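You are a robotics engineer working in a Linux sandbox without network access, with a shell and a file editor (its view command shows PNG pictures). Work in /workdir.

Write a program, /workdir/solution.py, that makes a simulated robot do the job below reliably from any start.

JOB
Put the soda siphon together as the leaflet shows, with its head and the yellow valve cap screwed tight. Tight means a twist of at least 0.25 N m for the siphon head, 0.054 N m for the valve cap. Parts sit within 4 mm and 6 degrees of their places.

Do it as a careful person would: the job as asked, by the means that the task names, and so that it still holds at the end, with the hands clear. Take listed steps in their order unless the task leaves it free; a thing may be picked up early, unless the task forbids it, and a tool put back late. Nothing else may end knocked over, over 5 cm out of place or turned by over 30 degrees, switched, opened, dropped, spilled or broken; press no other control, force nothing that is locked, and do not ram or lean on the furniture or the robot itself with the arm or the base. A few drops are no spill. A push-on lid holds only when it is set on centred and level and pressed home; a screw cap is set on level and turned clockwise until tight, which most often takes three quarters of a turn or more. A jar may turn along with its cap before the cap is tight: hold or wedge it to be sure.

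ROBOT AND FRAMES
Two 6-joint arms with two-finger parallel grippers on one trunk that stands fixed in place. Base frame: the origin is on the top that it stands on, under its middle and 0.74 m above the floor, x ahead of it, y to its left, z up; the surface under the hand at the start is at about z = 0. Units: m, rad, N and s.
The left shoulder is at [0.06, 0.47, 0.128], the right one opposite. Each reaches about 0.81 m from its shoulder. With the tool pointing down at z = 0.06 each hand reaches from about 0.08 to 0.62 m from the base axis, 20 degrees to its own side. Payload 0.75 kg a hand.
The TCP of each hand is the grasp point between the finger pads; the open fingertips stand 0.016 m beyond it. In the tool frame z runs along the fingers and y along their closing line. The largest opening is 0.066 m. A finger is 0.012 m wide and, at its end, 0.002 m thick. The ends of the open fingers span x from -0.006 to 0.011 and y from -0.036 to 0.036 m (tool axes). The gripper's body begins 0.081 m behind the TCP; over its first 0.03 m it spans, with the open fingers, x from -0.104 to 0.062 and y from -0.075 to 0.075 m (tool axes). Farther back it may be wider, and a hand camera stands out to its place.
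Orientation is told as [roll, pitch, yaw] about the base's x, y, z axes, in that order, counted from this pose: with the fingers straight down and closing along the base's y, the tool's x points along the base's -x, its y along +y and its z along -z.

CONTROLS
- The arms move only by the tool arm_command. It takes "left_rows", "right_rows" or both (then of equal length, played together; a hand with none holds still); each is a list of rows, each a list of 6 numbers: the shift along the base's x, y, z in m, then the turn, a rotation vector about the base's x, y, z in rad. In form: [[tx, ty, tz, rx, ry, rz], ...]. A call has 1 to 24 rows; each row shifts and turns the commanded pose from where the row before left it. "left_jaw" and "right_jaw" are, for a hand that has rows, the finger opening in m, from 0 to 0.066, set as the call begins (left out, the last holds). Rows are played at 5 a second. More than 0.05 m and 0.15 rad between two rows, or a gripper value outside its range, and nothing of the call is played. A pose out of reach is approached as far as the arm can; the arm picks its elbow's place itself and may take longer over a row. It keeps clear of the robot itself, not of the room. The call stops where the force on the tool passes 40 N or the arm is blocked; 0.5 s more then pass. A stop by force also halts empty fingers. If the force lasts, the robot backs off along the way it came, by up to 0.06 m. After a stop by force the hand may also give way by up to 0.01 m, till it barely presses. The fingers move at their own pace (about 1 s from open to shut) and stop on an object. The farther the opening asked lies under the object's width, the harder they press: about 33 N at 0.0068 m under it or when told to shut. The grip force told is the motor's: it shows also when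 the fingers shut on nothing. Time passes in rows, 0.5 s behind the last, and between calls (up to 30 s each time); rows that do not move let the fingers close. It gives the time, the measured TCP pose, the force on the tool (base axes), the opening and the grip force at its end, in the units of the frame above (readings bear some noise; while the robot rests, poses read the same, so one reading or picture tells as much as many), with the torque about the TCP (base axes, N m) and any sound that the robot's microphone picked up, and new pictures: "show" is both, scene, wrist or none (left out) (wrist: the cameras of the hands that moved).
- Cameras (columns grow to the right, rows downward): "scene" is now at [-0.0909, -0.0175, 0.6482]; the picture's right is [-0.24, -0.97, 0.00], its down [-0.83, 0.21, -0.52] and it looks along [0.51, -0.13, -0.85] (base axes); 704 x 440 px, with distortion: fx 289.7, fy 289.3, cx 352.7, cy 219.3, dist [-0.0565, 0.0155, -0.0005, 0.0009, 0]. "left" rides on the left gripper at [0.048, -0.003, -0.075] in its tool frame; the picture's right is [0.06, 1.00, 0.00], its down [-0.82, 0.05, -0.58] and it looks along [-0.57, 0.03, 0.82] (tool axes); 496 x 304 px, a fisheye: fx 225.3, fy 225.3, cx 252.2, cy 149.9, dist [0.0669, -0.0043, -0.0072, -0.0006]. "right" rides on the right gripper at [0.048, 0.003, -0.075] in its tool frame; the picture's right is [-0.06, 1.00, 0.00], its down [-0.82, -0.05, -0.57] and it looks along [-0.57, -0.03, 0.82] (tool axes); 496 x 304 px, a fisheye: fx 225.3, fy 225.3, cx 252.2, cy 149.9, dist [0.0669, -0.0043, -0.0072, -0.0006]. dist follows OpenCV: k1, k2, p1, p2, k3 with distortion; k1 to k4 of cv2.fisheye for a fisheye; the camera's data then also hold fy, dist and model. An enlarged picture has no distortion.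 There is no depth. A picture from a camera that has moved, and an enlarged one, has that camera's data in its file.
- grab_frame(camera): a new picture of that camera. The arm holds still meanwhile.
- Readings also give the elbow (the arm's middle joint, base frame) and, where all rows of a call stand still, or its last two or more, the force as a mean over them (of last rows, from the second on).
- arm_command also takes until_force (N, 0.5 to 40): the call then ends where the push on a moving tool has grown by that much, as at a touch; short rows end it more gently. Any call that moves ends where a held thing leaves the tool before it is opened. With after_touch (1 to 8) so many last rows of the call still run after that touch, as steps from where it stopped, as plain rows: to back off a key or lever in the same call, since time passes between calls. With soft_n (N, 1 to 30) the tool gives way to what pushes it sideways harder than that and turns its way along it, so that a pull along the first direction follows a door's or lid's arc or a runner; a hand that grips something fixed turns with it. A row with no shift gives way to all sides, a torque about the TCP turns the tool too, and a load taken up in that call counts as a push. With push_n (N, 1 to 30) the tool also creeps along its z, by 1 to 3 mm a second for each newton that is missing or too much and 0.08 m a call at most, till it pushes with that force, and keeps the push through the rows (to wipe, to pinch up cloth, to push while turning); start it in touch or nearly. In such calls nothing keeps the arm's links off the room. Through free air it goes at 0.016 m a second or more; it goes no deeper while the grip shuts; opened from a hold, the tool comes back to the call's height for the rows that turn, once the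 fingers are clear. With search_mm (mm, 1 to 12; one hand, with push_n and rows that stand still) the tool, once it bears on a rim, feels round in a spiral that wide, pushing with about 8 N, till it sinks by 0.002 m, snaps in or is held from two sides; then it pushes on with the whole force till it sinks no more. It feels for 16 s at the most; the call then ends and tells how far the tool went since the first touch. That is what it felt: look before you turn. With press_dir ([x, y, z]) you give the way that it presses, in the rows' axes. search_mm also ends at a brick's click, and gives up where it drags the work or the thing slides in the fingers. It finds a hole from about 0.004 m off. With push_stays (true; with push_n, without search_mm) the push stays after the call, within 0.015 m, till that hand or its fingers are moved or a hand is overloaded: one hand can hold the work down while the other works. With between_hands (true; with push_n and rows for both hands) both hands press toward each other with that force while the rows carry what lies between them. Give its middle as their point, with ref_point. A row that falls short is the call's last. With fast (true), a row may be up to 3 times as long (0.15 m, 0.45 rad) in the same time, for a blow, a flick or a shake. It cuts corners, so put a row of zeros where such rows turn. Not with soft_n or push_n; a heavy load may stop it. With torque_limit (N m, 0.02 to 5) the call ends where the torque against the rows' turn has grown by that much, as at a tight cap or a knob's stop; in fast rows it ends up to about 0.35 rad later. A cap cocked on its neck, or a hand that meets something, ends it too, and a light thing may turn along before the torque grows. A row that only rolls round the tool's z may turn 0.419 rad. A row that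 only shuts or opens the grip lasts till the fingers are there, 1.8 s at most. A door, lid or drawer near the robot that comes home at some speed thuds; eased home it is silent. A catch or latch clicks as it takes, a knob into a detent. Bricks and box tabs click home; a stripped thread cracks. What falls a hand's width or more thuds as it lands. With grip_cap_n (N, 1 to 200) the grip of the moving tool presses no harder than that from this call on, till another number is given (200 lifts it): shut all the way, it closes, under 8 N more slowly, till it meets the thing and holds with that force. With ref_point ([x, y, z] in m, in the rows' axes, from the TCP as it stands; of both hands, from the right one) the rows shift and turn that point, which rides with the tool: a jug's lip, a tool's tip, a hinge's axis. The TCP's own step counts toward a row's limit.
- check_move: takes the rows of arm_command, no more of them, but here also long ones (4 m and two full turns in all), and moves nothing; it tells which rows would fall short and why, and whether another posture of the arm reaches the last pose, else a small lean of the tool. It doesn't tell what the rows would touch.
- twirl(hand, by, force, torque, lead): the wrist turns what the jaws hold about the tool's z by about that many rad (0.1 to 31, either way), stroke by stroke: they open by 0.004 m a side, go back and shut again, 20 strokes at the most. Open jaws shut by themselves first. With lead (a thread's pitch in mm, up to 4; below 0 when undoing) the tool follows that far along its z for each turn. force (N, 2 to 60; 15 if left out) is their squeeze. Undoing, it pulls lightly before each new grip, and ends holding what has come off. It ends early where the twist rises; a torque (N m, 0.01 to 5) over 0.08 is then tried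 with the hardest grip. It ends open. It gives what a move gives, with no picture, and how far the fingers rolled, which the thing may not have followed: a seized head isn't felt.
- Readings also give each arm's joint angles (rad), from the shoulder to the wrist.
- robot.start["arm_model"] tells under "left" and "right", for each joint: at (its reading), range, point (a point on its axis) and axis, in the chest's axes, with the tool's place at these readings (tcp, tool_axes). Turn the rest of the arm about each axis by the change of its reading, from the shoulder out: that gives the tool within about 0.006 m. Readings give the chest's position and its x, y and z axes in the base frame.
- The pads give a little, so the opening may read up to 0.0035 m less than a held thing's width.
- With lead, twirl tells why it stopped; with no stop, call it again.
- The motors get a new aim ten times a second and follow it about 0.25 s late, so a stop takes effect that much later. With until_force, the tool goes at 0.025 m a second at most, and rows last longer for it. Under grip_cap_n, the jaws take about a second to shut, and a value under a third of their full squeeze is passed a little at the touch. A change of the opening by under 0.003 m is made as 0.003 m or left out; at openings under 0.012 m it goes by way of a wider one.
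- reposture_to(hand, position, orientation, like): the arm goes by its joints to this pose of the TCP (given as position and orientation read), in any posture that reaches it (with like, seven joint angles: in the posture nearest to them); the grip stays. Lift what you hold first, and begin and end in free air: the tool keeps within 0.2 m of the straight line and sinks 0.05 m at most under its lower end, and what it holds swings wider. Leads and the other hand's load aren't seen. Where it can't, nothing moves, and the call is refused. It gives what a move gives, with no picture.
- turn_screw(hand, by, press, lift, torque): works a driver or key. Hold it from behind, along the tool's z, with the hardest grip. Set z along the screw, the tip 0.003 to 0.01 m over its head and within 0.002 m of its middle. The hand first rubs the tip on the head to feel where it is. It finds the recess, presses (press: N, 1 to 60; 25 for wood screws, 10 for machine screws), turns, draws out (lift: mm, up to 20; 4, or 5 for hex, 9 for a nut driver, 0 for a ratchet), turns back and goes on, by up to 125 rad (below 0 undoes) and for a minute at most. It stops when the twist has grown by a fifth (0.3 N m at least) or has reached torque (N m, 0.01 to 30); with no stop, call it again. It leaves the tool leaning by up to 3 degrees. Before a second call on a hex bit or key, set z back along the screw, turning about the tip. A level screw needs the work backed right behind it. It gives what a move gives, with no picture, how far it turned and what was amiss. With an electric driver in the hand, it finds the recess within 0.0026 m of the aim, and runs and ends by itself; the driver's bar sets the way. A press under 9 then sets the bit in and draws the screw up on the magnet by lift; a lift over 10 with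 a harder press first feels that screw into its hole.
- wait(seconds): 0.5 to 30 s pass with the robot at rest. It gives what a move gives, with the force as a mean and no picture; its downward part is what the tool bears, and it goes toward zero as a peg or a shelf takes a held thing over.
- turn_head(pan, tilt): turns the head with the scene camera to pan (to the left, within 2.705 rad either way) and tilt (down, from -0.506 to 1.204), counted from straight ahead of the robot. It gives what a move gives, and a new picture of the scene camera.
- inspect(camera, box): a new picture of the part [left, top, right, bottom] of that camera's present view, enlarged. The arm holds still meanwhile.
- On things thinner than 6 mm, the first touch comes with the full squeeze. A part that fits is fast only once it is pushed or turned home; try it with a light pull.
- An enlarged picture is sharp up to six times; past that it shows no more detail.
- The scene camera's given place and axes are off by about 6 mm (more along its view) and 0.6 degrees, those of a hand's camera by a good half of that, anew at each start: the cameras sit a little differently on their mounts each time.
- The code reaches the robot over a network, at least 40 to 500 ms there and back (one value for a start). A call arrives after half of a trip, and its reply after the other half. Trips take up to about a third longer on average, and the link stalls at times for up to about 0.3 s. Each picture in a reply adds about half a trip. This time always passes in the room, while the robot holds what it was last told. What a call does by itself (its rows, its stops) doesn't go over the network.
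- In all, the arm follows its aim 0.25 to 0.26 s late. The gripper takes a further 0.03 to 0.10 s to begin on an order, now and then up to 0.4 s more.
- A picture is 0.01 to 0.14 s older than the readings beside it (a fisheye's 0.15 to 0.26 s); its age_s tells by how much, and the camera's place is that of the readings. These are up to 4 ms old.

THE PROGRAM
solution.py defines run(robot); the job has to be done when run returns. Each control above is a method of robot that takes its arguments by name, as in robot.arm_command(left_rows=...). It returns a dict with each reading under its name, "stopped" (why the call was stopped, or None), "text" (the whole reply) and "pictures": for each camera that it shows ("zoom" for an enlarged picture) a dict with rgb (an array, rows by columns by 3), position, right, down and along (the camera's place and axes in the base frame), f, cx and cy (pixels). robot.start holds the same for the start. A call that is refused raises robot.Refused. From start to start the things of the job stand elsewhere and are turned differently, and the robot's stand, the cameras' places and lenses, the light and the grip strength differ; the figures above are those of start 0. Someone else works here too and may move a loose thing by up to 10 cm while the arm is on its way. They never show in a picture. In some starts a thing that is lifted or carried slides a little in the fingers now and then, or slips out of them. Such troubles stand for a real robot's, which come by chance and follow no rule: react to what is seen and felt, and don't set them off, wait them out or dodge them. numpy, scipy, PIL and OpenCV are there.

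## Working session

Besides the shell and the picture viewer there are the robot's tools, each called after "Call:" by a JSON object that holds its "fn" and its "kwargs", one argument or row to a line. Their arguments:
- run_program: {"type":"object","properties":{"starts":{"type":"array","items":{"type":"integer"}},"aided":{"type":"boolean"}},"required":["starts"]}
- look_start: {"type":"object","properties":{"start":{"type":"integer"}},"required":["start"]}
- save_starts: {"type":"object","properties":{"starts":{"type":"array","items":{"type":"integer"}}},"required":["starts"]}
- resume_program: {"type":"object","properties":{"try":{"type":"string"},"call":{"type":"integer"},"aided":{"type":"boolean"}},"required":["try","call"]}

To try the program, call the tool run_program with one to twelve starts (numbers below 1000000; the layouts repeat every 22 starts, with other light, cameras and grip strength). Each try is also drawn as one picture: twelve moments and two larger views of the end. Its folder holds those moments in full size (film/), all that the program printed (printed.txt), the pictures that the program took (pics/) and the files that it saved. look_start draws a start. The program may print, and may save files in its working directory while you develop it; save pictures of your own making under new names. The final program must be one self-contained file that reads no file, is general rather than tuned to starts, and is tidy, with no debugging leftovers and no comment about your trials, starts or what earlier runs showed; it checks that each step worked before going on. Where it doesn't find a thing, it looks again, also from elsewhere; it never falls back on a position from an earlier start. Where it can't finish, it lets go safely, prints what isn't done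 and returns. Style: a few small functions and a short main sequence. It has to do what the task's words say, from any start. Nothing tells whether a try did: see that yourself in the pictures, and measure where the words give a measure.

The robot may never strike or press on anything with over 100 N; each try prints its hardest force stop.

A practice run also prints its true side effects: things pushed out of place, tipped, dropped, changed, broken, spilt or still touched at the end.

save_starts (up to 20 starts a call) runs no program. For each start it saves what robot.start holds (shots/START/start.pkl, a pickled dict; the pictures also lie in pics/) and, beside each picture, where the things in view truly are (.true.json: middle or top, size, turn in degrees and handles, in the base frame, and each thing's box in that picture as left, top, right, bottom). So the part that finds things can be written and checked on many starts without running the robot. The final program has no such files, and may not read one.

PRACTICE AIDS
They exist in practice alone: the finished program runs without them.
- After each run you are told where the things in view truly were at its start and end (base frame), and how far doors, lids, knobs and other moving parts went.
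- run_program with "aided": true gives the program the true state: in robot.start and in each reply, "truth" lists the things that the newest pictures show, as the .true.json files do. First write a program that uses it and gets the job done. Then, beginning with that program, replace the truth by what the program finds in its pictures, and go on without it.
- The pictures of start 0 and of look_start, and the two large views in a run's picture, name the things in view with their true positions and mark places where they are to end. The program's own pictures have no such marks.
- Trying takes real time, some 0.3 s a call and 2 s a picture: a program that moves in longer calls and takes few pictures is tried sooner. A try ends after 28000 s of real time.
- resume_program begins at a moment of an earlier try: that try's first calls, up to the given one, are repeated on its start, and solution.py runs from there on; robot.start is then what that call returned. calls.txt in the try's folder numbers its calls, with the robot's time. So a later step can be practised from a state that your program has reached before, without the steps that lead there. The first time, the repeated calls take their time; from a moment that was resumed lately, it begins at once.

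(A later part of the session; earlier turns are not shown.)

```bash
cd /workdir; wc -l src/*.py; cat ev/out.txt; ls ev; nproc; ps aux | grep python | head
```

```text
  170 src/a_geom.py
  213 src/b_vision.py
  210 src/c_arm.py
  372 src/d_cell.py
  159 src/debug.py
  469 src/e_job.py
    3 src/t1.py
   20 src/t2.py
   18 src/t3.py
 1634 total
('026_start221', 1229, 1229, 207)
('026_start224', 1029, 1029, 151)
('026_start234', 977, 977, 140)
('026_start233', 906, 906, 137)
('026_start241', 854, 854, 125)
('026_start227', 807, 807, 119)
022_start35.pkl
026_start221.pkl
026_start221.txt
026_start224.pkl
026_start227.pkl
026_start233.pkl
026_start234.pkl
026_start241.pkl
out.txt
2
agent     9246  0.0  0.0   4320  2664 ?        S    14:53   0:00 grep python
```

```bash
cd /workdir; cat src/a_geom.py src/b_vision.py
```

```text
"""Puts a soda siphon together: neck sleeve, sealing ring, riser tube, siphon head, valve cap.

The left hand stacks the three loose parts into the bottle and then holds its neck, while the right hand screws on
the head and the cap. Every pose comes from fitting the outline of a part to the edges in enlarged pictures.
"""
from collections import namedtuple
from copy import copy
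from itertools import product

import cv2
import numpy as np
from scipy.linalg import block_diag
from scipy.spatial import ConvexHull
from scipy.spatial.distance import cdist
from scipy.spatial.transform import Rotation

X, Y, Z = np.eye(3)
DOWN = np.diag([-1., 1., -1.])
MM = 1e-3
RAY = np.r_[0.6:12:0.7, 12:60:1.5, 60:250:3]*MM


class Setback(Exception):
    """A step did not work out."""


# ---------------------------------------------------------------- geometry

def norm(v):
    return np.linalg.norm(v, axis=-1)


def unit(v):
    return v/np.maximum(norm(v), 1e-12)[..., None]


def rotation(vector):
    return cv2.Rodrigues(np.array(vector, float))[0]


def arc(a, b):
    """The shortest turn, as a rotation vector, from direction a to direction b."""
    return unit(np.cross(a, b))*np.arctan2(norm(np.cross(a, b)), a @ b)


def spread(shift, turn):
    return np.diag(np.r_[np.ones(3)*shift, np.ones(3)*turn]**2)


class Pose:
    """A rigid placement: rotation matrix R and position p."""

    def __init__(self, R=np.eye(3), p=np.zeros(3)):
        self.R, self.p, self.z = np.array(R, float), np.array(p, float), np.array(R, float)[:, 2]

    def __call__(self, points):
        return np.asarray(points) @ self.R.T + self.p

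    def __matmul__(self, other):
        return Pose(self.R @ other.R, self(other.p))

    def __sub__(self, other):
        return np.r_[self.p - other.p, Rotation.from_matrix(self.R @ other.R.T).as_rotvec()]

    def inv(self):
        return Pose(self.R.T, -self.p @ self.R)

    def moved(self, shift=0., turn=(0, 0, 0)):
        return Pose(rotation(turn) @ self.R, self.p + shift)


def tool_axes(azimuth, tilt):
    """The tool pointing down, raised by tilt toward that azimuth."""
    return rotation(azimuth*Z) @ rotation(-tilt*Y) @ DOWN


class Shape:
    """A turned outline of (radius, height, marks), in mm, and the bars that stand out from it. A bar is the solid
    around some rods (start, end, radius); a rod without a radius is a mere edge.

    Mark c: a circle shows at that corner. Mark o: it shows only where the surface turns away from the eye.
    Mark s: the stretch that follows shows in silhouette."""

    def __init__(self, outline=(), bars=()):
        self.rods = [(np.multiply(start, MM), np.multiply(end, MM), radius*MM) for bar in bars for start, end, radius in bar]
        self.solids = [Hull([end + (radius - 0.15)*rotation(turn*unit(np.subtract(*ends))) @ Y for *ends, radius in bar
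                             for end in ends for turn in np.arange(8)*np.pi/4]) for bar in bars if bar[0][2]]
        self.corners = np.array([corner[:2] for corner in outline]).reshape(-1, 2)*MM
        self.marks = [corner[2:] and corner[2] for corner in outline]
        self.radius, self.height = self.corners.max(0, initial=0)
        self.round, self.section = not bars, np.zeros((2500, 250), np.uint8)
        if outline:
            cv2.fillPoly(self.section, [np.int32((self.corners + [0, 0.25])*5e3*16)], 1, shift=4)
            self.section = cv2.erode(self.section, np.ones((3, 3)))

    def hides(self, points, eye):
        """Which of the points lie behind the shape, seen from eye."""
        ways, far = unit(eye - points), norm(eye - points)
        hidden = np.any([far < 0, *(solid.hides(points, eye) for solid in self.solids)], axis=0)
        nearest = -(points*ways)[:, :2].sum(1)/np.maximum(norm(ways[:, :2])**2, 1e-9)
        near = np.flatnonzero(norm((points + ways*np.clip(nearest, 0, far)[:, None])[:, :2]) < self.radius)
        x, y, z = (points[near, None] + ways[near, None]*np.minimum(RAY, far[near, None])[..., None]).T
        cells = np.int32(np.clip([(z + 0.25)*5e3 + .5, np.hypot(x, y)*5e3 + .5], 0, [[[2499]], [[249]]]))
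        hidden[near] |= self.section[cells[0], cells[1]].any(0)
        return hidden

    def contour(self, eye, gap):
        """Points, about gap apart, and tangents of the edges that show from eye."""
        bearing, far = np.arctan2(eye[1], eye[0]), np.hypot(eye[0], eye[1])
        points, tangents = [], []
        lines = [[start, end] + side*unit(np.cross(end - start, eye - start)) for start, end, radius in self.rods
                 for side in {radius, -radius}]
        for (r0, z0), (r, z), (r2, z2), marks in zip(self.corners, self.corners[1:], self.corners[2:], self.marks[1:]):
            if 'c' in marks or 'o' in marks:
                a = np.linspace(0, 2*np.pi, int(np.clip(2*np.pi*r/gap, 12, 200)), endpoint=False) + bearing
                out, up = far*np.cos(a - bearing) - r, eye[2] - z
                a = a[((z - z0)*out - (r - r0)*up > 0) != ((z2 - z)*out - (r2 - r)*up > 0)] if 'o' in marks else a
                points.append(np.c_[r*np.cos(a), r*np.sin(a), z + 0*a])
                tangents.append(np.c_[-np.sin(a), np.cos(a), 0*a])
            if 's' in marks and abs(cosine := (r - (r2 - r)*(z - eye[2])/(z2 - z))/far) < 0.98:
                for a in bearing + np.arccos(cosine)*np.array([-1, 1]):
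                    lines.append(np.array([[r*np.cos(a), r*np.sin(a), z], [r2*np.cos(a), r2*np.sin(a), z2]]))
        for start, end in lines:
            n = int(np.clip(norm(np.cross(unit(eye - start), end - start))/gap, 1, 120))
            points.append(start + np.outer((np.arange(n) + .5)/n, end - start))
            tangents.append(np.tile(unit(end - start), (n, 1)))
        return np.vstack(points), np.vstack(tangents)


class Hull:
    """The convex solid around points given in mm; it only hides things."""

    def __init__(self, points):
        self.faces = ConvexHull(np.array(points)*MM).equations

    def hides(self, points, eye):
        start, end = (np.atleast_2d(p) @ self.faces[:, :3].T + self.faces[:, 3] for p in (points, eye))
        crossing = start/(start - end + 1e-15)
        enters, leaves = np.where(start > end, crossing, 0).max(1), np.where(start > end, 1, crossing).min(1)
        return np.maximum(enters, 0) < np.minimum(leaves, 1)


class Body:
    """A shape at a pose. What lies under the height `sunk` of its frame is out of sight; `squash` deforms it."""

    sunk, squash, bystanders, mates = -1., np.eye(3), (), ()

    def __init__(self, shape, pose):
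        self.shape, self.pose = shape, pose

    def at(self, pose):
        twin = copy(self)
        twin.pose = pose
        return twin

    def amid(self, bystanders, mates):
        """A twin that these bodies may hide; the mates go along wherever it is tried."""
        twin = copy(self)
        twin.bystanders, twin.mates = bystanders, [mate.at(self.pose.inv() @ mate.pose) for mate in mates]
        return twin

    def blockers(self):
        return [self, *self.bystanders, *(mate.at(self.pose @ mate.pose) for mate in self.mates)]

    def play(self, shift, lean, spin):
        """The covariance of its pose. A round body's spin does not show, so that is held fast."""
        covariance, axis = spread(shift, lean), np.r_[0, 0, 0, self.pose.z]
        return covariance + ((1e-3 if self.shape.round else spin)**2 - lean**2)*np.outer(axis, axis)


# ---------------------------------------------------------------- fitting outlines to pictures

Match = namedtuple('Match', 'view body points pixels normals weights score', defaults=[0.])
NO_MATCH = Match(None, None, (), (), (), ())
SURE, LIKELY = 0.5, 0.4  # the least scores for a thing that is searched for, and for one that is expected
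TABLE = np.arange(-0.08, 0.6, 0.003), np.arange(-0.55, 0.55, 0.003)


class View:
    """An enlarged picture, taken by the camera `eye`."""

    def __init__(self, picture, eye):
        self.eye, self.rgb, self.f = eye, picture['rgb'], picture['f']
        self.middle = np.array([picture['cx'], picture['cy']])
        smooth = cv2.GaussianBlur(np.float32(self.rgb), (0, 0), 1.0)
        self.slopes = cv2.Sobel(smooth, -1, 1, 0)/8, cv2.Sobel(smooth, -1, 0, 1)/8
        self.noise = max(0.12, 0.8*np.median(norm(self.slopes[0])))
        self.maps = {shrink: [self.edge_map(angle, shrink) for angle in np.arange(12)*np.pi/12] for shrink in (2, 4)}

    def distinct(self, gx, gy, nx, ny):
        """The slope across a line with the normal (nx, ny), and how clearly (0 to 1) it makes an edge."""
        across = norm(gx*nx + gy*ny)
        excess = np.maximum(across - 2*norm(gy*nx - gx*ny) - self.noise, 0)
        return across, excess/(excess + 3*self.noise)

    def edge_map(self, angle, shrink):
        """How much each pixel of the shrunk picture stands out as an edge with its normal at that angle."""
        half = [cv2.resize(slope, None, fx=.5, fy=.5, interpolation=cv2.INTER_AREA) for slope in self.slopes]
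        clear = self.distinct(*half, np.float32(np.cos(angle)), np.float32(np.sin(angle)))[1]
        clear = cv2.resize(clear, None, fx=2/shrink, fy=2/shrink, interpolation=cv2.INTER_AREA)
        clear = cv2.GaussianBlur(cv2.dilate(clear, np.ones((3, 3)))/2 + clear/2, (0, 0), 0.8)
        return clear - 0.6*cv2.blur(clear, (13, 13))

    def project(self, points):
        local = self.eye.pose.inv()(points)
        return local[..., :2]/np.maximum(local[..., 2:], MM)*self.f + self.middle

    def scale(self, body):
        """The size of a pixel where the body's axis passes the middle of the picture."""
        ray = self.eye.pose.R @ unit(np.r_[np.array(self.rgb.shape[1::-1])/2 - self.middle, self.f])
        axis = body.pose(np.outer(np.linspace(0, body.shape.height, 9), Z)) - self.eye.pose.p
        return max(axis[np.argmax(unit(axis) @ ray)] @ self.eye.pose.z, 0.03)/self.f

    def outline(self, body, margin=4, gap=5):
        """The visible contour points of a body: in its own frame, in pixels, and their normals in the picture."""
        eye = self.eye.pose.p
        points, tangents = body.shape.contour(body.pose.inv()(eye), 0.7*gap*self.scale(body))
        pixels = self.project(body.pose(points @ body.squash))
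        normals = unit(self.project(body.pose((points + 1e-5*tangents) @ body.squash)) - pixels)[:, ::-1]*[1, -1]
        inside = np.all((pixels > margin) & (pixels < np.array(self.rgb.shape[1::-1]) - 1 - margin), axis=1)
        shown = np.flatnonzero(inside & (points[:, 2] >= body.sunk))
        for blocker in body.blockers():
            shown = shown[~blocker.shape.hides((blocker.pose.inv() @ body.pose)(points[shown]), blocker.pose.inv()(eye))]
        shown = shown[np.unique(pixels[shown]//gap @ [1, 1000], return_index=True)[1]]
        return points[shown] @ body.squash, pixels[shown], normals[shown]

    def rates(self, points, normals, pivot):
        """How fast the pixels of points move along their normals as the points shift, and turn about the pivot."""
        local = self.eye.pose.inv()(points)
        rate = np.c_[normals, -(normals*local[:, :2]).sum(1)/local[:, 2]]*self.f/local[:, 2:] @ self.eye.pose.R.T
        return np.c_[rate, np.cross(points - pivot, rate)]

    def match(self, body, reach):
        """Pairs each visible contour point with the likeliest edge within reach (pixels) along its normal."""
        points, pixels, normals = self.outline(body)
        if not len(points):
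            return NO_MATCH
        offsets, rows = np.arange(-reach - .5, reach + .6, .5), np.arange(len(points))
        sideways = np.arange(-3, 3.1, 1.5)[:, None]*(normals[:, ::-1]*[-1, 1])[:, None, None]
        at = np.float32(pixels[:, None, None] + offsets[:, None, None]*normals[:, None, None] + sideways)
        slopes = [cv2.remap(slope, at.reshape(len(at), -1, 2), None, cv2.INTER_LINEAR).reshape(len(at), -1, 5, 3).mean(2)
                  for slope in self.slopes]
        across, clear = self.distinct(*slopes, normals[:, :1, None], normals[:, 1:, None])
        a, b, c = across[:, :-2], across[:, 1:-1], across[:, 2:]
        clear = clear[:, 1:-1]*((b >= a) & (b > c))
        best = np.argmax(clear*np.exp(-(offsets[1:-1]/reach)**2), axis=1)
        fine = np.clip((a - c)[rows, best]/np.minimum(2*(a - 2*b + c)[rows, best], -1e-6), -1, 1)
        found = pixels + (offsets[1:-1][best] + fine/2)[:, None]*normals
        return Match(self, body, points, found, normals, clear[rows, best])


def misfit(match):
    return ((match.pixels - match.view.project(match.body.pose(match.points)))*match.normals).sum(1)


def adjust(matches, mover, expected, covariance, slack=np.inf):
    """Moves the body or the camera of some matches from around its expected pose till they agree."""
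    for _ in range(2):
        normal = np.linalg.inv(covariance)
        pull = normal @ (expected - mover.pose)
        for match in matches:
            error = misfit(match)
            rates = match.view.rates(match.body.pose(match.points), match.normals, mover.pose.p)*(1 if mover is match.body else -1)
            weighted = rates.T*match.weights/(1 + (error/slack)**2)**2/6
            normal, pull = normal + weighted @ rates, pull + weighted @ error
        mover.pose = mover.pose.moved(*np.split(np.linalg.solve(normal, pull), 2))


def fit(view, body, expected, doubt, lean):
    """Draws the body onto the nearest edges and scores that match.

    The score is the share of the contour that lies on an edge, averaged with the share for the way it is least held.
    Marks are lost for a short contour, the more so in a wide search, and for lying far from the expected pose."""
    grain = max(1, 0.22*MM/view.scale(body))
    for reach in np.round(grain*np.array([6, 4, 3, 2, 2])):
        if (match := view.match(body, reach)) is NO_MATCH:
            return match
        adjust([match], body, expected, body.play(doubt, lean, 2*lean), 0.35*reach)
    hits = (np.abs(misfit(match)) < 1.2*grain) & (match.weights > 0.2)
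    rates = view.rates(body.pose(match.points), match.normals, body.pose.p)
    floor = np.linalg.inv(spread(MM, 0.02))*20
    least = np.linalg.eigvals(np.linalg.solve(rates.T @ rates + floor, rates.T*hits @ rates + floor)).real.min()
    away = norm((body.pose(match.points) - expected(match.points)).mean(0))/doubt
    score = (least + hits.mean())/2*min(hits.sum()/(30 + 1500*doubt), 1) - 0.08*away**2
    return match._replace(weights=match.weights*hits, score=score)


def slide(view, pixels, normals, reach, shrink):
    """The shift, of up to reach pixels, at which contour points meet the most edges, and a score for it."""
    k = int(min(reach, 400)/shrink) + 1
    score = np.zeros((2*k + 1, 2*k + 1), np.float32)
    directions = np.int32(np.round(np.arctan2(normals[:, 1], normals[:, 0])*12/np.pi)) % 12
    for (u, v), direction in zip((np.int32((pixels + 0.5)//shrink) - k).tolist(), directions):
        patch = view.maps[shrink][direction][max(v, 0):max(v + 2*k + 1, 0), max(u, 0):max(u + 2*k + 1, 0)]
        score[max(-v, 0):, max(-u, 0):][:patch.shape[0], :patch.shape[1]] += patch
    v, u = np.unravel_index(score.argmax(), score.shape)
    return np.array([u - k, v - k])*shrink, score.max()/max(len(pixels), 20)


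def scatter(view, body, doubt, lean, count, shrink):
    """Tries that many depths and leans of a body, each slid across the view; gives scores and poses, best first."""
    reach = doubt/view.scale(body)
    points, _, normals = view.outline(body, margin=-reach/3, gap=12)
    if len(points) < 8:
        return []
    middle, trials = body.pose(points.mean(0)), []
    for sample in (0.5 + np.outer(np.arange(count), [0.8567, 0.7339, 0.6287, 0.5386])) % 1*2 - 1:
        place = middle + doubt*sample[0]*unit(middle - view.eye.pose.p)
        pose = Pose(rotation(body.pose.R @ (sample[1:]*[1, 1, 0 if body.shape.round else 2])*lean), place) @ body.pose.moved(-middle)
        shift, score = slide(view, view.project(pose(points)), normals, reach, shrink)
        start, end = (unit(np.r_[view.project(place) + s - view.middle, view.f]) @ view.eye.pose.R.T for s in (0, shift))
        trials.append((score, pose.moved((end - start)*norm(place - view.eye.pose.p))))
    return sorted(trials, key=lambda trial: -trial[0])


def better(*matches):
    return max(matches, key=lambda match: match.score)


def polish(view, body, pose, doubt, lean):
    """Fits the body from the best of some poses close around that one, and again for as long as that gains."""
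    best, gain = NO_MATCH, 1.
    while gain > 0.03 and best.score < 0.8 and (near := scatter(view, body.at(pose), doubt/5 + MM, lean/2.5, 40, 2)):
        match = fit(view, body.at(near[0][1]), body.pose, doubt, lean)
        best, gain, pose = better(best, match), match.score - best.score, match.body and match.body.pose
    return best


def search(view, body, doubt, lean):
    """The best match for the body up to doubt (m) and lean (rad) from where it is expected."""
    best, tried, apart = NO_MATCH, [], np.repeat([0.3*doubt, 0.6*lean], 3)
    for _, pose in scatter(view, body, doubt, lean, int(8000*doubt) + 10, 4 if doubt > 6*MM else 2)[:30]:
        if len(tried) < 6 and best.score < 0.75 and all(norm((pose - other)/apart) > 1 for other in tried):
            tried.append(pose)
            best = better(best, polish(view, body, pose, doubt, lean))
    return best


class Camera:
    """One of the robot's cameras, at its best known pose; its parent is the arm that it rides on."""

    def __init__(self, robot, name, picture, parent=None):
        self.robot, self.name, self.lens, self.parent = robot, name, picture, parent
        axes = np.transpose([picture['right'], picture['down'], picture['along']])
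        self.pose = Pose(Rotation.from_matrix(axes).as_matrix(), picture['position'])

    def pixels(self, points):
        local, lens = self.pose.inv()(points), self.lens
        angle = np.arctan2(norm(local[:, :2]), local[:, 2])
        radius = angle if lens['model'] == 'fisheye' else np.tan(np.minimum(angle, 1.2))
        radius = radius*(1 + lens['dist'][0]*radius**2 + lens['dist'][1]*radius**4)
        return unit(local[:, :2])*radius[:, None]*lens['f'] + [lens['cx'], lens['cy']]

    def zoom(self, points, radius):
        """An enlarged view of the balls of that radius around those of the points that are in sight, or None."""
        size, pixels = np.array(self.lens['rgb'].shape[1::-1]), self.pixels(points)
        reach = radius*self.lens['f']/norm(points - self.pose.p)[:, None]
        shown = np.all((pixels > -reach/3) & (pixels < size + reach/3), axis=1)
        if not shown.any():
            return None
        box = np.clip([(pixels - reach)[shown].min(0), (pixels + reach)[shown].max(0)], 0, size)
        return View(self.robot.inspect(camera=self.name, box=np.int32(box).ravel().tolist())['pictures']['zoom'], self)

    def screened(self, point, screens):
        """Whether the line of sight to a point passes through one of the screens (balls)."""
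        ray, ways = point - self.pose.p, screens[:, :3] - self.pose.p
        return np.any(norm(ways - np.outer(np.clip(ways @ ray/(ray @ ray), 0, 1), ray)) < screens[:, 3])

    def patches(self, tint, height, radius):
        """Places at that height where a patch of that size has most of the tint, best first.

        The tint weighs the logarithms of red, green and blue."""
        rgb = self.robot.grab_frame(camera=self.name)['pictures'][self.name]['rgb']
        places, cells = np.stack(np.meshgrid(*TABLE, [height]), axis=-1)[:, :, 0], radius/0.003
        pixels = np.float32(self.pixels(places.reshape(-1, 3))).reshape(len(places), -1, 2)
        plan = cv2.remap(np.log(rgb + 12.) @ tint, pixels, None, cv2.INTER_LINEAR, None, cv2.BORDER_REPLICATE)
        plan = cv2.morphologyEx(plan, cv2.MORPH_TOPHAT, np.ones((int(2.6*cells),)*2))
        rise = cv2.GaussianBlur(plan, (0, 0), 0.7*cells) - cv2.GaussianBlur(plan, (0, 0), 2*cells)
        rise *= np.where((places[..., 0] > 0.25 - height/2) & (places[..., 1] < -0.04), 0.5, 1)  # the leaflet's pictures
        peaks = (rise == cv2.dilate(rise, np.ones((11, 11)))) & (rise > 0.005)
        return places[peaks][np.argsort(-rise[peaks])]
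```

```bash
cd /workdir; cat src/d_cell.py
```

```text
# ---------------------------------------------------------------- the things of the job

def column(heights, radius):
    return [(0, 0, z, radius) for z in heights]


SPOUT = (-21, 0, 46.8), (-36, 0, 48.8), (-43, 0, 47), (-48.2, 0, 40.3), (-54, 0, 26)

# What a thing is like. Lengths are in its own frame, whose origin is the middle of the face that it sits on.
#   shape, balls: its outline, and balls (mm) that cover it
#   level, sunk, slot: the height of its origin as it stands ready, the height under which the drying block hides it,
#       and its place along that block
#   falls, rests: how else it may come to lie, as its tilt and its roll about its own axis (degrees),
#       and the tilts in which it may be put down
#   tint, mark: its colour, and the height and radius of the patch that shows it
#   pad, hold, width, force, tilts: the point of the tool that takes it, at what height, how wide it is there,
#       how hard it may be squeezed, and the tilts of the tool that suit
#   flank, holds: the height at which it is taken when it lies, and the heights that serve only to put it down again
#   seat, entry, lifts: the height of its place in the siphon, how far over that it first meets the part below,
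#       and the heights over that place by which it is lowered
#   pitch, torque: for a threaded part, its thread's pitch and the twist that it is tightened with
KINDS = {
    'bottle': dict(
        shape=Shape([(0, 0), (46, 0, 'cs'), (46, 15, 'cs'), (46, 134.5, 's'), (42, 146, 's'), (35.3, 154, 's'),
                     (22, 172, 's'), (18.6, 180, 's'), (18.5, 186, 'cs'), (18.5, 209), (19, 209, 's'), (19, 220),
                     (18, 222, 'c'), (15, 222, 'c'), (13.5, 220.5, 'c'), (13.5, 170), (0, 170)]),
        balls=column((12, 40, 68, 96, 122), 49) + column((160,), 32) + column((190, 210), 20),
        tint=(-1, 0, 1), mark=(0.11, 0.045), pad=(0, 0, 0.006), hold=0.186, width=0.037, tilts=(-1.57, -1.65, -1.5)),
    'neck sleeve': dict(
        shape=Shape([(9.4, -48), (9.4, -50, 'c'), (11.8, -50), (12.8, -49, 'cs'), (12.8, 0), (17.5, 0, 'cs'), (17.5, 5, 'c'),
                     (10.6, 5, 'c'), (9.4, 3.8, 'c'), (9.4, -50)]),
        balls=column((-5,), 18) + column((-35,), 15), level=0.056, sunk=-0.022, slot=0.07,
        falls=[(84.5, 0), (0, 0), (180, 0)], rests=(84.5, 0), tint=(-0.5, 0, 1), mark=(0.005, 0.0175),
        pad=(0.002, 0, 0.009), hold=0.0025, width=0.035, flank=-0.018, holds=(-0.0225, -0.01, -0.04),
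        tilts=(0.6, 0.5, 0.7, 0.8, 0.9), seat=0.222, entry=0.05, lifts=(0.038, 0.007)),
    'sealing ring': dict(
        shape=Shape([(4.7, 0), (4.7, -6, 'c'), (8.7, -6, 'c'), (8.7, 0), (17.5, 0, 'cs'), (17.5, 8, 'c'), (6.2, 8, 'c'),
                     (4.7, 6.5, 'c'), (4.7, 0)]),
        balls=column((4,), 18), level=0.034, sunk=0., slot=0., falls=[(0, 0), (180, 0), (90, 0)], rests=(0, 90),
        tint=(1, -1, 0), mark=(0.008, 0.0175), pad=(0.005, 0, 0.012), hold=0.007, width=0.034, force=8, holds=(0.003,),
        tilts=(0.5, 0.6, 0.7, 0.8), seat=0.227, entry=0.006, lifts=(0.002,)),
    'riser tube': dict(
        shape=Shape([(0, -190.5), (4, -190.5, 'cs'), (4, 0), (9, 0, 'cs'), (8.9, 13.5, 'c'), (2.5, 13.5, 'c'), (0, 13.5)]),
        balls=column(range(5, -190, -21), 10), level=0.1965, sunk=-0.1625, slot=-0.07,
        falls=[(88.5, 0), (80, 0), (101, 0), (113, 0)], rests=(88.5,), tint=(-0.6, 0, 1), mark=(0.011, 0.009),
        pad=(0.002, 0, 0.009), hold=0.007, width=0.018, holds=(-0.07, -0.02, -0.12, -0.17),
        tilts=(0.9, 1.0, 1.1, 1.2, 1.3, 0.8, 0.7), seat=0.235, entry=0.1905, lifts=(0.178, 0.11, 0.04, 0.007)),
    'siphon head': dict(
        shape=Shape([(19.5, 0), (24.8, 0, 'cs'), (24.8, 29.2, 'c'), (21.5, 29.2, 'cs'), (21.5, 45, 'c'), (20.1, 52, 'o'),
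                     (10.9, 60, 'c'), (4.9, 60, 's'), (4.9, 69.8), (3.9, 71, 'c'), (0, 71), (0, 42), (19.5, 42)],
                    bars=[*([(start, end, 5.4)] for start, end in zip(SPOUT, SPOUT[1:])),
                          [((21, y, z), (51, y, z2), 1.2) for y in (-5.7, 5.7) for z, z2 in ((47.5, 38.6), (51.7, 44))]]),
        balls=column((22, 50), 25) + [(42, 0, 46, 16), (-46, 0, 36, 18)], falls=[*product([102], (78, 94, 110, -78, -94, -110))],
        rests=(0, 102), tint=(-1, 0, 0.7), mark=(0.035, 0.025), hold=0.014, width=0.0496, flank=0.021,
        holds=(0.022, 0.01, 0.066), tilts=(0., 0.6, 0.9), seat=0.2055, entry=0.044, lifts=(0.036, 0.02, 0.007), pitch=0.0025, torque=0.47),
    'valve cap': dict(
        shape=Shape([(5, 14), (5, 0, 'c'), (9.85, 0, 'cs'), (9.9, 16.5, 'o'), (9.72, 17.22, 'o'), (9.21, 17.76, 'o'), (8.4, 18, 'o'),
                     (0, 18), (0, 14), (5, 14)]),
        balls=column((10,), 12), falls=[(90, 0), (180, 0)], rests=(0, 90),
        tint=(0, 0.9, -1), mark=(0.012, 0.009), hold=0.008, width=0.02, force=22, holds=(0.009,),
        tilts=(0., 0.6, 0.9), seat=0.266, entry=0.011, lifts=(0.002,), pitch=0.00125, torque=0.15)}


class Thing(Body):
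    """A thing of the job. It rests with its direction `up` on top, or rides on a parent (a hand or the bottle).
    `held` is the height at which a hand has it or is about to take it."""

    level, up, falls, pad, force, holds, held, pitch = 0., Z, (), (0, 0, 0.012), 200, (), 0., 0.
    pose, parent, local, handled, fitted, tracked = None, None, None, False, False, False

    def __init__(self, name):
        vars(self).update(KINDS[name], name=name)
        self.opening, self.flank = min(OPEN, self.width + 0.031), KINDS[name].get('flank', self.hold)

    def put(self, pose, parent=None):
        """Takes it to be at that pose, or to be lost, and to ride on that parent."""
        self.pose, self.parent, self.local, self.tracked = pose, parent, parent and parent.pose.inv() @ pose, False

    def follow(self):
        if self.parent:
            self.pose = self.parent.pose @ self.local

    def upright(self, position, up=Z):
        return Pose(self.pose.moved(turn=arc(self.pose.R @ up, Z)).R, position)

    def is_loose(self):
        """Whether it is neither in the drying block, nor in a hand, nor on the bottle."""
        return self.sunk == -1 and not self.parent

    def depth(self, up):
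        """How far it reaches under its origin with that direction of its own on top."""
        return np.max(self.shape.corners @ [norm(up[:2]), -up[2]])

    def unrest(self, cosines):
        """How far each of the tilts with these cosines is from the nearest one in which it may be put down."""
        return np.abs(np.subtract.outer(np.arccos(0.999*cosines), np.radians(self.rests))).min(-1)

    def settle(self):
        """Sets it down on what it rests on, unless it may still be on its way."""
        if self.fitted or not self.parent:
            self.put(self.upright([*self.pose.p[:2], self.level], self.up), self.parent)

    def prior(self):
        """The covariance of its pose, in its own axes, before it is looked at."""
        aside = MM if self.fitted else 6*MM
        play = self.play([aside, aside, 0.3*MM], 0.005, 0.3) + spread(0, norm(self.up[:2])*np.r_[.03, .03, .3])
        axes = np.kron(np.eye(2), self.pose.R)
        return axes.T @ (self.play(3*MM, 0.04, 0.12) if self.parent and not self.fitted else play) @ axes

    def twins(self, fallen):
        """Twins that stand as it stood at first, or that have fallen, in every turn, with their marks over the origin."""
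        for tilt, roll in self.falls if fallen else [(0, 0)]:
            for spin in SPINS[:1 if self.shape.round and not tilt % 180 else None]:
                twin, R = copy(self), Rotation.from_euler('ZYZ', [spin, *np.radians([tilt, roll])]).as_matrix()
                twin.up, twin.sunk = R[2], -1. if fallen else KINDS[self.name].get('sunk', -1.)
                twin.level = self.depth(R[2]) if fallen else KINDS[self.name].get('level', 0.)
                yield twin.at(Pose(R, [*-self.mark[0]*R[:2, 2], twin.level]))


# ---------------------------------------------------------------- keeping track

SCENE_DOUBT, JOINT_DOUBT = spread(0.006, 0.01), np.diag(np.array([0.015, 0.03, 0.03, 0.04, 0.05, 0.04])**2)


class Tracker:
    """A Kalman filter over the scene camera's pose, the offsets of the arms' joints and each thing's pose on its parent."""

    def __init__(self, scene, arms, things):
        self.scene, self.arms, self.things = scene, arms, things
        self.slots = {item: slice(6*i, 6*i + 6) for i, item in enumerate([scene, *arms, *things])}
        self.covariance = block_diag(SCENE_DOUBT, JOINT_DOUBT, JOINT_DOUBT, *np.zeros((len(things), 6, 6)))

    def loosen(self, item, covariance):
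        self.covariance[self.slots[item], self.slots[item]] += covariance

    def age(self, cameras, things, afresh):
        """Allows for what may have shifted since the last look; afresh, for much more."""
        self.loosen(self.scene, SCENE_DOUBT*(0.05 if afresh and self.scene in cameras else 1e-4))
        for arm in self.arms:
            self.loosen(arm, JOINT_DOUBT*(0.3 if afresh and arm.camera in cameras else 3e-4 + 0.05*min(arm.travelled, 4)**0.5))
            arm.travelled = 0.
        for thing in (thing for thing in self.things if thing.pose):
            if not thing.tracked or afresh and thing in things:
                thing.follow()
                thing.settle()
                self.covariance[self.slots[thing]] = self.covariance[:, self.slots[thing]] = 0
                self.loosen(thing, thing.prior()*(3 if afresh and not thing.fitted else 1))
            elif thing in things:
                self.loosen(thing, thing.prior()*(0.1 if thing.parent else 0.02))
            thing.tracked = True
        self.shift(np.zeros(len(self.covariance)))

    def shift(self, change):
        steps = {item: Pose(rotation(change[slot][3:]), change[slot][:3]) for item, slot in self.slots.items()}
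        self.scene.pose = self.scene.pose @ steps[self.scene]
        for arm in self.arms:
            arm.offset = arm.offset + change[self.slots[arm]]
            arm.place()
        for thing in (thing for thing in self.things if thing.pose):
            thing.pose, thing.local = thing.pose @ steps[thing], thing.parent and thing.local @ steps[thing]
            thing.follow()

    def sway(self, item, point):
        """How a point that rides on a camera, an arm or a thing shifts and turns as the state changes."""
        rates = self.sway(item.parent, point) if getattr(item, 'parent', None) else np.zeros((6, len(self.covariance)))
        if item in self.arms:
            rates[:, self.slots[item]] = item.jacobian(item.joints, point)
        elif item in self.slots:
            rates[:, self.slots[item]] = np.kron(np.eye(2), item.pose.R)
            rates[:3, self.slots[item]][:, 3:] = np.cross(item.pose.R.T, point - item.pose.p).T
        return rates

    def doubt(self, item, other, point):
        """How far, at worst, two items may be off against each other at a point."""
        rates = (self.sway(item, point) - self.sway(other, point))[:3]
        return 2.5*np.linalg.eigvalsh(rates @ self.covariance @ rates.T)[-1]**0.5

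    def absorb(self, match):
        """Makes all poses agree with a match, unless it is too much at odds with them; gives whether it did."""
        view, thing, change = match.view, match.body, np.zeros(len(self.covariance))
        weights = match.weights/(6 + match.weights.sum()*(0.15*MM/view.scale(thing))**2)
        for _ in range(3):
            rates = view.rates(thing.pose(match.points), match.normals, thing.pose.p)
            rates = rates @ (self.sway(thing, thing.pose.p) - self.sway(view.eye, thing.pose.p))
            news, pull = misfit(match) + rates @ change, self.covariance @ rates.T*weights
            gain = np.linalg.solve(np.eye(len(change)) + pull @ rates, pull)
            self.shift(gain @ news - change)
            change = gain @ news
        if news*weights @ (news - rates @ change) > 25:
            self.shift(-change)
            return False
        self.covariance -= gain @ rates @ self.covariance
        self.covariance = (self.covariance + self.covariance.T)/2
        return True


# ---------------------------------------------------------------- seeing and moving in the cell

SPINS = np.radians(np.arange(0, 360, 10))
MAST = [(0.01, 0, 0, 0.055), *((0.01 - 0.2*z, 0, z, 0.035) for z in np.arange(0.05, 0.6, 0.05))]
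BASE = [(0, 0, 0.09, 0.065), (-0.11, 0, 0, 0.06), *((0.07*np.cos(a), 0.07*np.sin(a), z, 0.045) for a in SPINS[::4] for z in (0, 0.05))]
ROBOT = np.vstack([MAST, *(np.add(BASE, (0.06, y, 0, 0)) for y in (0.47, -0.47))])
LEAFLET = np.array([(0.25 + 0.5*z, y, z, 0.03) for y in np.arange(-0.65, -0.09, 0.05) for z in np.arange(0, 0.26, 0.05)])
TABLE_TOP = (0.2, 0, -1000, 1000)
BLOCK, BLOCK_SIZE = [*product(np.linspace(-92, 92, 9), (-27, 0, 27), [14], [20])], np.array([0.105, 0.04, 0.034])
BENDS = np.sin(np.pi*np.outer(np.linspace(0, 1, 40), range(1, 6)))/np.arange(1, 6)**1.5
ROWS_PER_RAD = np.array([14, 14, 12, 10, 10, 9])


def squeeze(margin, enough, power=4):
    return np.maximum(1 - margin/enough, 0)**power


def gaps(balls, obstacles):
    """How far each of the balls is from the nearest obstacle."""
    lots = np.array_split(balls[..., :3].reshape(-1, 3), 1 + balls.size//2000)
    nearest = np.concatenate([(cdist(lot, obstacles[:, :3]) - obstacles[:, 3]).min(1) for lot in lots])
    return nearest.reshape(balls.shape[:-1]) - balls[..., 3]


class Cell:
    """The robot and what is known of the things before it."""

    def __init__(self, robot):
        self.robot, self.things = robot, [Thing(name) for name in KINDS]
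        self.bottle, self.block, self.dice = self.things[0], Pose(p=-Z), np.random.default_rng(0)
        self.snags, self.dead_ends = [], 0
        self.left, self.right = self.arms = Arm(robot, 'left'), Arm(robot, 'right')
        self.scene = Camera(robot, 'scene', robot.turn_head(pan=0., tilt=1.15)['pictures']['scene'])
        self.cameras = self.left.camera, self.right.camera, self.scene
        self.tracker = Tracker(self.scene, self.arms, self.things)

    def other(self, arm):
        return self.left if arm.side == 'right' else self.right

    def shift_bottle(self, shift):
        self.bottle.put(self.bottle.pose.moved(shift))
        for thing in self.things:
            thing.follow()

    def place_block(self):
        """Lays the drying block under the parts that stand in it."""
        racked = [thing for thing in self.things if thing.pose and thing.sunk > -1]
        if racked:
            x, y, _ = racked[0].pose.p - racked[-1].pose.p if len(racked) > 1 else self.block.R[:, 0]
            self.block = Pose(rotation(np.arctan2(y, x)*Z), racked[-1].pose.p*[1, 1, 0]) @ Pose(p=-racked[-1].slot*X)

    def subject(self, camera, thing):
        """The thing amid all that may hide it from the camera."""
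        others = [(other.parent or other, other) for other in self.things if other is not thing and other.pose]
        others += [(arm, body) for arm in self.arms for body in arm.blockers()[:2 if arm.camera is camera else None]]
        group = None if thing.parent in self.arms and thing.parent.camera is camera else thing.parent or thing
        return thing.amid(*([body for owner, body in others if (owner is group) == mate] for mate in (False, True)))

    def observe(self, cameras, things, points, radius, afresh=False):
        """Looks at the points with each camera, for the things and for what is on the bottle along with that.

        The things that are hardest to mistake come first, and narrow the search for the rest. Gives those seen."""
        reply, middle, seen = self.robot.wait(seconds=0.5), np.mean(points, 0), []
        for arm in self.arms:
            arm.read(reply)
        things = [self.things[i] for i in (4, 2, 1, 0, 3, 5) if self.things[i] in things or self.things[i].parent in things]
        self.tracker.age(cameras, things, afresh)
        views = [camera.zoom(np.array(points), radius + max(self.reach(camera, thing, middle) for thing in things)) for camera in cameras]
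        for _, thing, view in product(range(2), things, filter(None, views)):
            if (thing, view) not in seen:
                reach = self.reach(view.eye, thing, middle)
                match = search(view, self.subject(view.eye, thing), reach, (0.03 + 2.4*reach)*(2 if thing.parent else 1))
                if match.score > LIKELY + 4*reach and self.tracker.absorb(match._replace(body=thing)):
                    seen.append((thing, view))
        return [thing for thing, _ in seen]

    def reach(self, camera, thing, point):
        return np.clip(self.tracker.doubt(thing, camera, point), 3*MM, 0.028)

    def grounded(self, twin, ray):
        """Slides a twin along a line of sight till it rests on the drying block or else on the table."""
        for twin.level in (twin.level + BLOCK_SIZE[2]*twin.is_loose(), twin.level):
            twin.pose = twin.pose.moved(ray*(twin.level - twin.pose.p[2])/ray[2])
            if np.all(np.abs(self.block.inv()(twin.pose(np.mean(twin.balls, 0)[2]*MM*Z))[:2]) < BLOCK_SIZE[:2]):
                break
        return twin

    def spot(self, camera, twins, screens):
        """The best match for any of the twins of a thing on the patches of its colour."""
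        best, thing, (height, radius) = NO_MATCH, twins[0], twins[0].mark
        spots = camera.patches(thing.tint, thing.pose(height*Z)[2], radius)
        for spot in [spot for spot in spots if not camera.screened(spot, screens)][:10]:
            if best.score < 0.6 and (view := camera.zoom(spot - np.outer([-1, 0, 1], max(height - 0.04, 0)*Z), radius + 0.045)):
                trials = [(score, twin, pose) for twin in twins
                          for score, pose in scatter(view, twin.at(twin.pose.moved(spot*[1, 1, 0])), 0.035, 0, 2, 4)]
                leaders = {(*twin.up.round(2), round(np.sign(pose.R[0, 0])*twin.up[2])): (twin, pose)
                           for _, twin, pose in sorted(trials, key=lambda trial: trial[0])}
                for twin, pose in leaders.values():
                    twin = self.grounded(twin.at(pose), pose(height*Z) - camera.pose.p)
                    if not camera.screened(twin.pose(height*Z), screens):
                        best = better(best, search(view, twin, 0.015, 0.08))
        return best

    def locate(self, camera, thing):
        """Looks for a thing as it stood at first and, where it may have fallen, lying; gives whether it was found."""
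        screens = np.vstack([ROBOT[ROBOT[:, 2] < 0.38], *self.balls_of_things([thing])])*[1, 1, 1, 0.6]
        screens = np.vstack([screens, LEAFLET[LEAFLET[:, 1] < -0.22] + [0.1, 0, 0, 0.006]])
        subject = self.subject(camera, thing)
        best = self.spot(camera, [*subject.twins(False)], screens)
        if thing.falls and (thing.handled or best.score < SURE):
            best = better(best, self.spot(camera, [*subject.twins(True)], screens))
        if best.score > SURE:
            thing.up, thing.level, thing.sunk = best.body.up, best.body.level, best.body.sunk
            thing.put(best.body.pose)
            self.tracker.age([], [thing], True)
            self.tracker.absorb(best._replace(body=thing))
        return best.score > SURE

    def balls_of_things(self, ignore):
        return [placed(thing.pose, thing.balls) for thing in self.things if thing.pose and thing not in ignore]

    def clutter(self, ignore):
        """Balls that cover what stands on the table."""
        return np.vstack([ROBOT, LEAFLET, placed(self.block, BLOCK), *self.balls_of_things(ignore)])

    def obstacles(self, arm, ignore=(), with_other=True):
        other = self.other(arm)
        clutter = self.clutter([self.left.load, self.right.load, *ignore])
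        return np.vstack([TABLE_TOP, clutter, *other.balls(other.joints[None])[:with_other]])

    def strain(self, arm, postures, obstacles):
        """How near each posture comes to obstacles, to the joints' limits and to a straight elbow or wrist,
        and how high it holds a load."""
        room = np.c_[postures - arm.offset - LIMITS[0], LIMITS[1] - postures + arm.offset, postures[:, [2, 4]] - 0.2]
        balls = arm.balls(postures)
        gap, height = gaps(balls, obstacles), balls[:, -1, 2]*bool(arm.load)
        return (3*squeeze(gap, 0.04) + 1000*np.maximum(-gap, 0)).sum(1) + 3*squeeze(room, 0.2).sum(1) + 2*height**2

    def awkward(self, arm, poses, obstacles):
        """How ill each of the tool poses is suited for fine work."""
        q = np.array([arm.solve(pose) for pose in poses])
        wrists, fingers = (np.array([pose.p - back*pose.z for pose in poses]) - arm.shoulder for back in (0.2, 0.02))
        beyond = np.maximum(norm(wrists) - 0.6, 0) + np.maximum(0.143 - norm(fingers[:, :2]), 0)
        bends = 12*squeeze(q[:, 2], 1.2, 2) + 3*squeeze(q[:, 4], 0.6, 2) + 0.02*q[:, 3]**2 + 0.05*(q[:, 3] - arm.q[3])**2
        return self.strain(arm, q, obstacles) + bends + 2000*beyond

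    def route(self, arm, end, obstacles):
        """Joint angles on a way to these: the straight one, bent by ever finer trials till it keeps clear."""
        straight, mean, size = np.linspace(arm.joints, end, len(BENDS)), np.zeros((5, 6)), np.full((5, 6), 0.6)
        for count in [400] + [100]*24:
            bends = self.dice.normal(mean, size, (count, 5, 6))
            bends[0] = mean
            routes = straight + BENDS @ bends
            strains = self.strain(arm, routes.reshape(-1, 6), obstacles).reshape(count, -1)
            costs = ((strains + 0.03)*norm(np.gradient(routes, axis=1)*ROWS_PER_RAD)).sum(1)
            best = bends[np.argsort(costs)[:10]]
            mean, size = best.mean(0), 0.6*size + 0.4*best.std(0)
        return routes[costs.argmin()]

    def travel(self, arm, goal):
        obstacles = self.obstacles(arm)
        route = self.route(arm, arm.solve(goal), obstacles + [0, 0, 0, 0.008])
        room = gaps(arm.balls(route), obstacles).min(1)
        if room.min() < min(room[0], room[-1], 0.012) - 0.004:
            raise Setback(f'the {arm.side} arm finds no clear way')
        way = np.cumsum(norm(np.diff(route, axis=0, prepend=route[:1])*ROWS_PER_RAD))
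        arm.follow(np.transpose([np.interp(eased(way[-1])*way[-1], way, angles) for angles in route.T]))
        if norm(arm.pose.p - goal.p) > 0.02:
            raise Setback(f'the {arm.side} arm does not reach its place')

    def park(self, arm):
        goal = Pose(tool_axes(0, -0.1), [0.27, 0.45, 0.27] if arm is self.left else [0.22, -0.45, 0.33])
        if norm(arm.pose.p - goal.p) > 0.03:
            self.travel(arm, goal)
```

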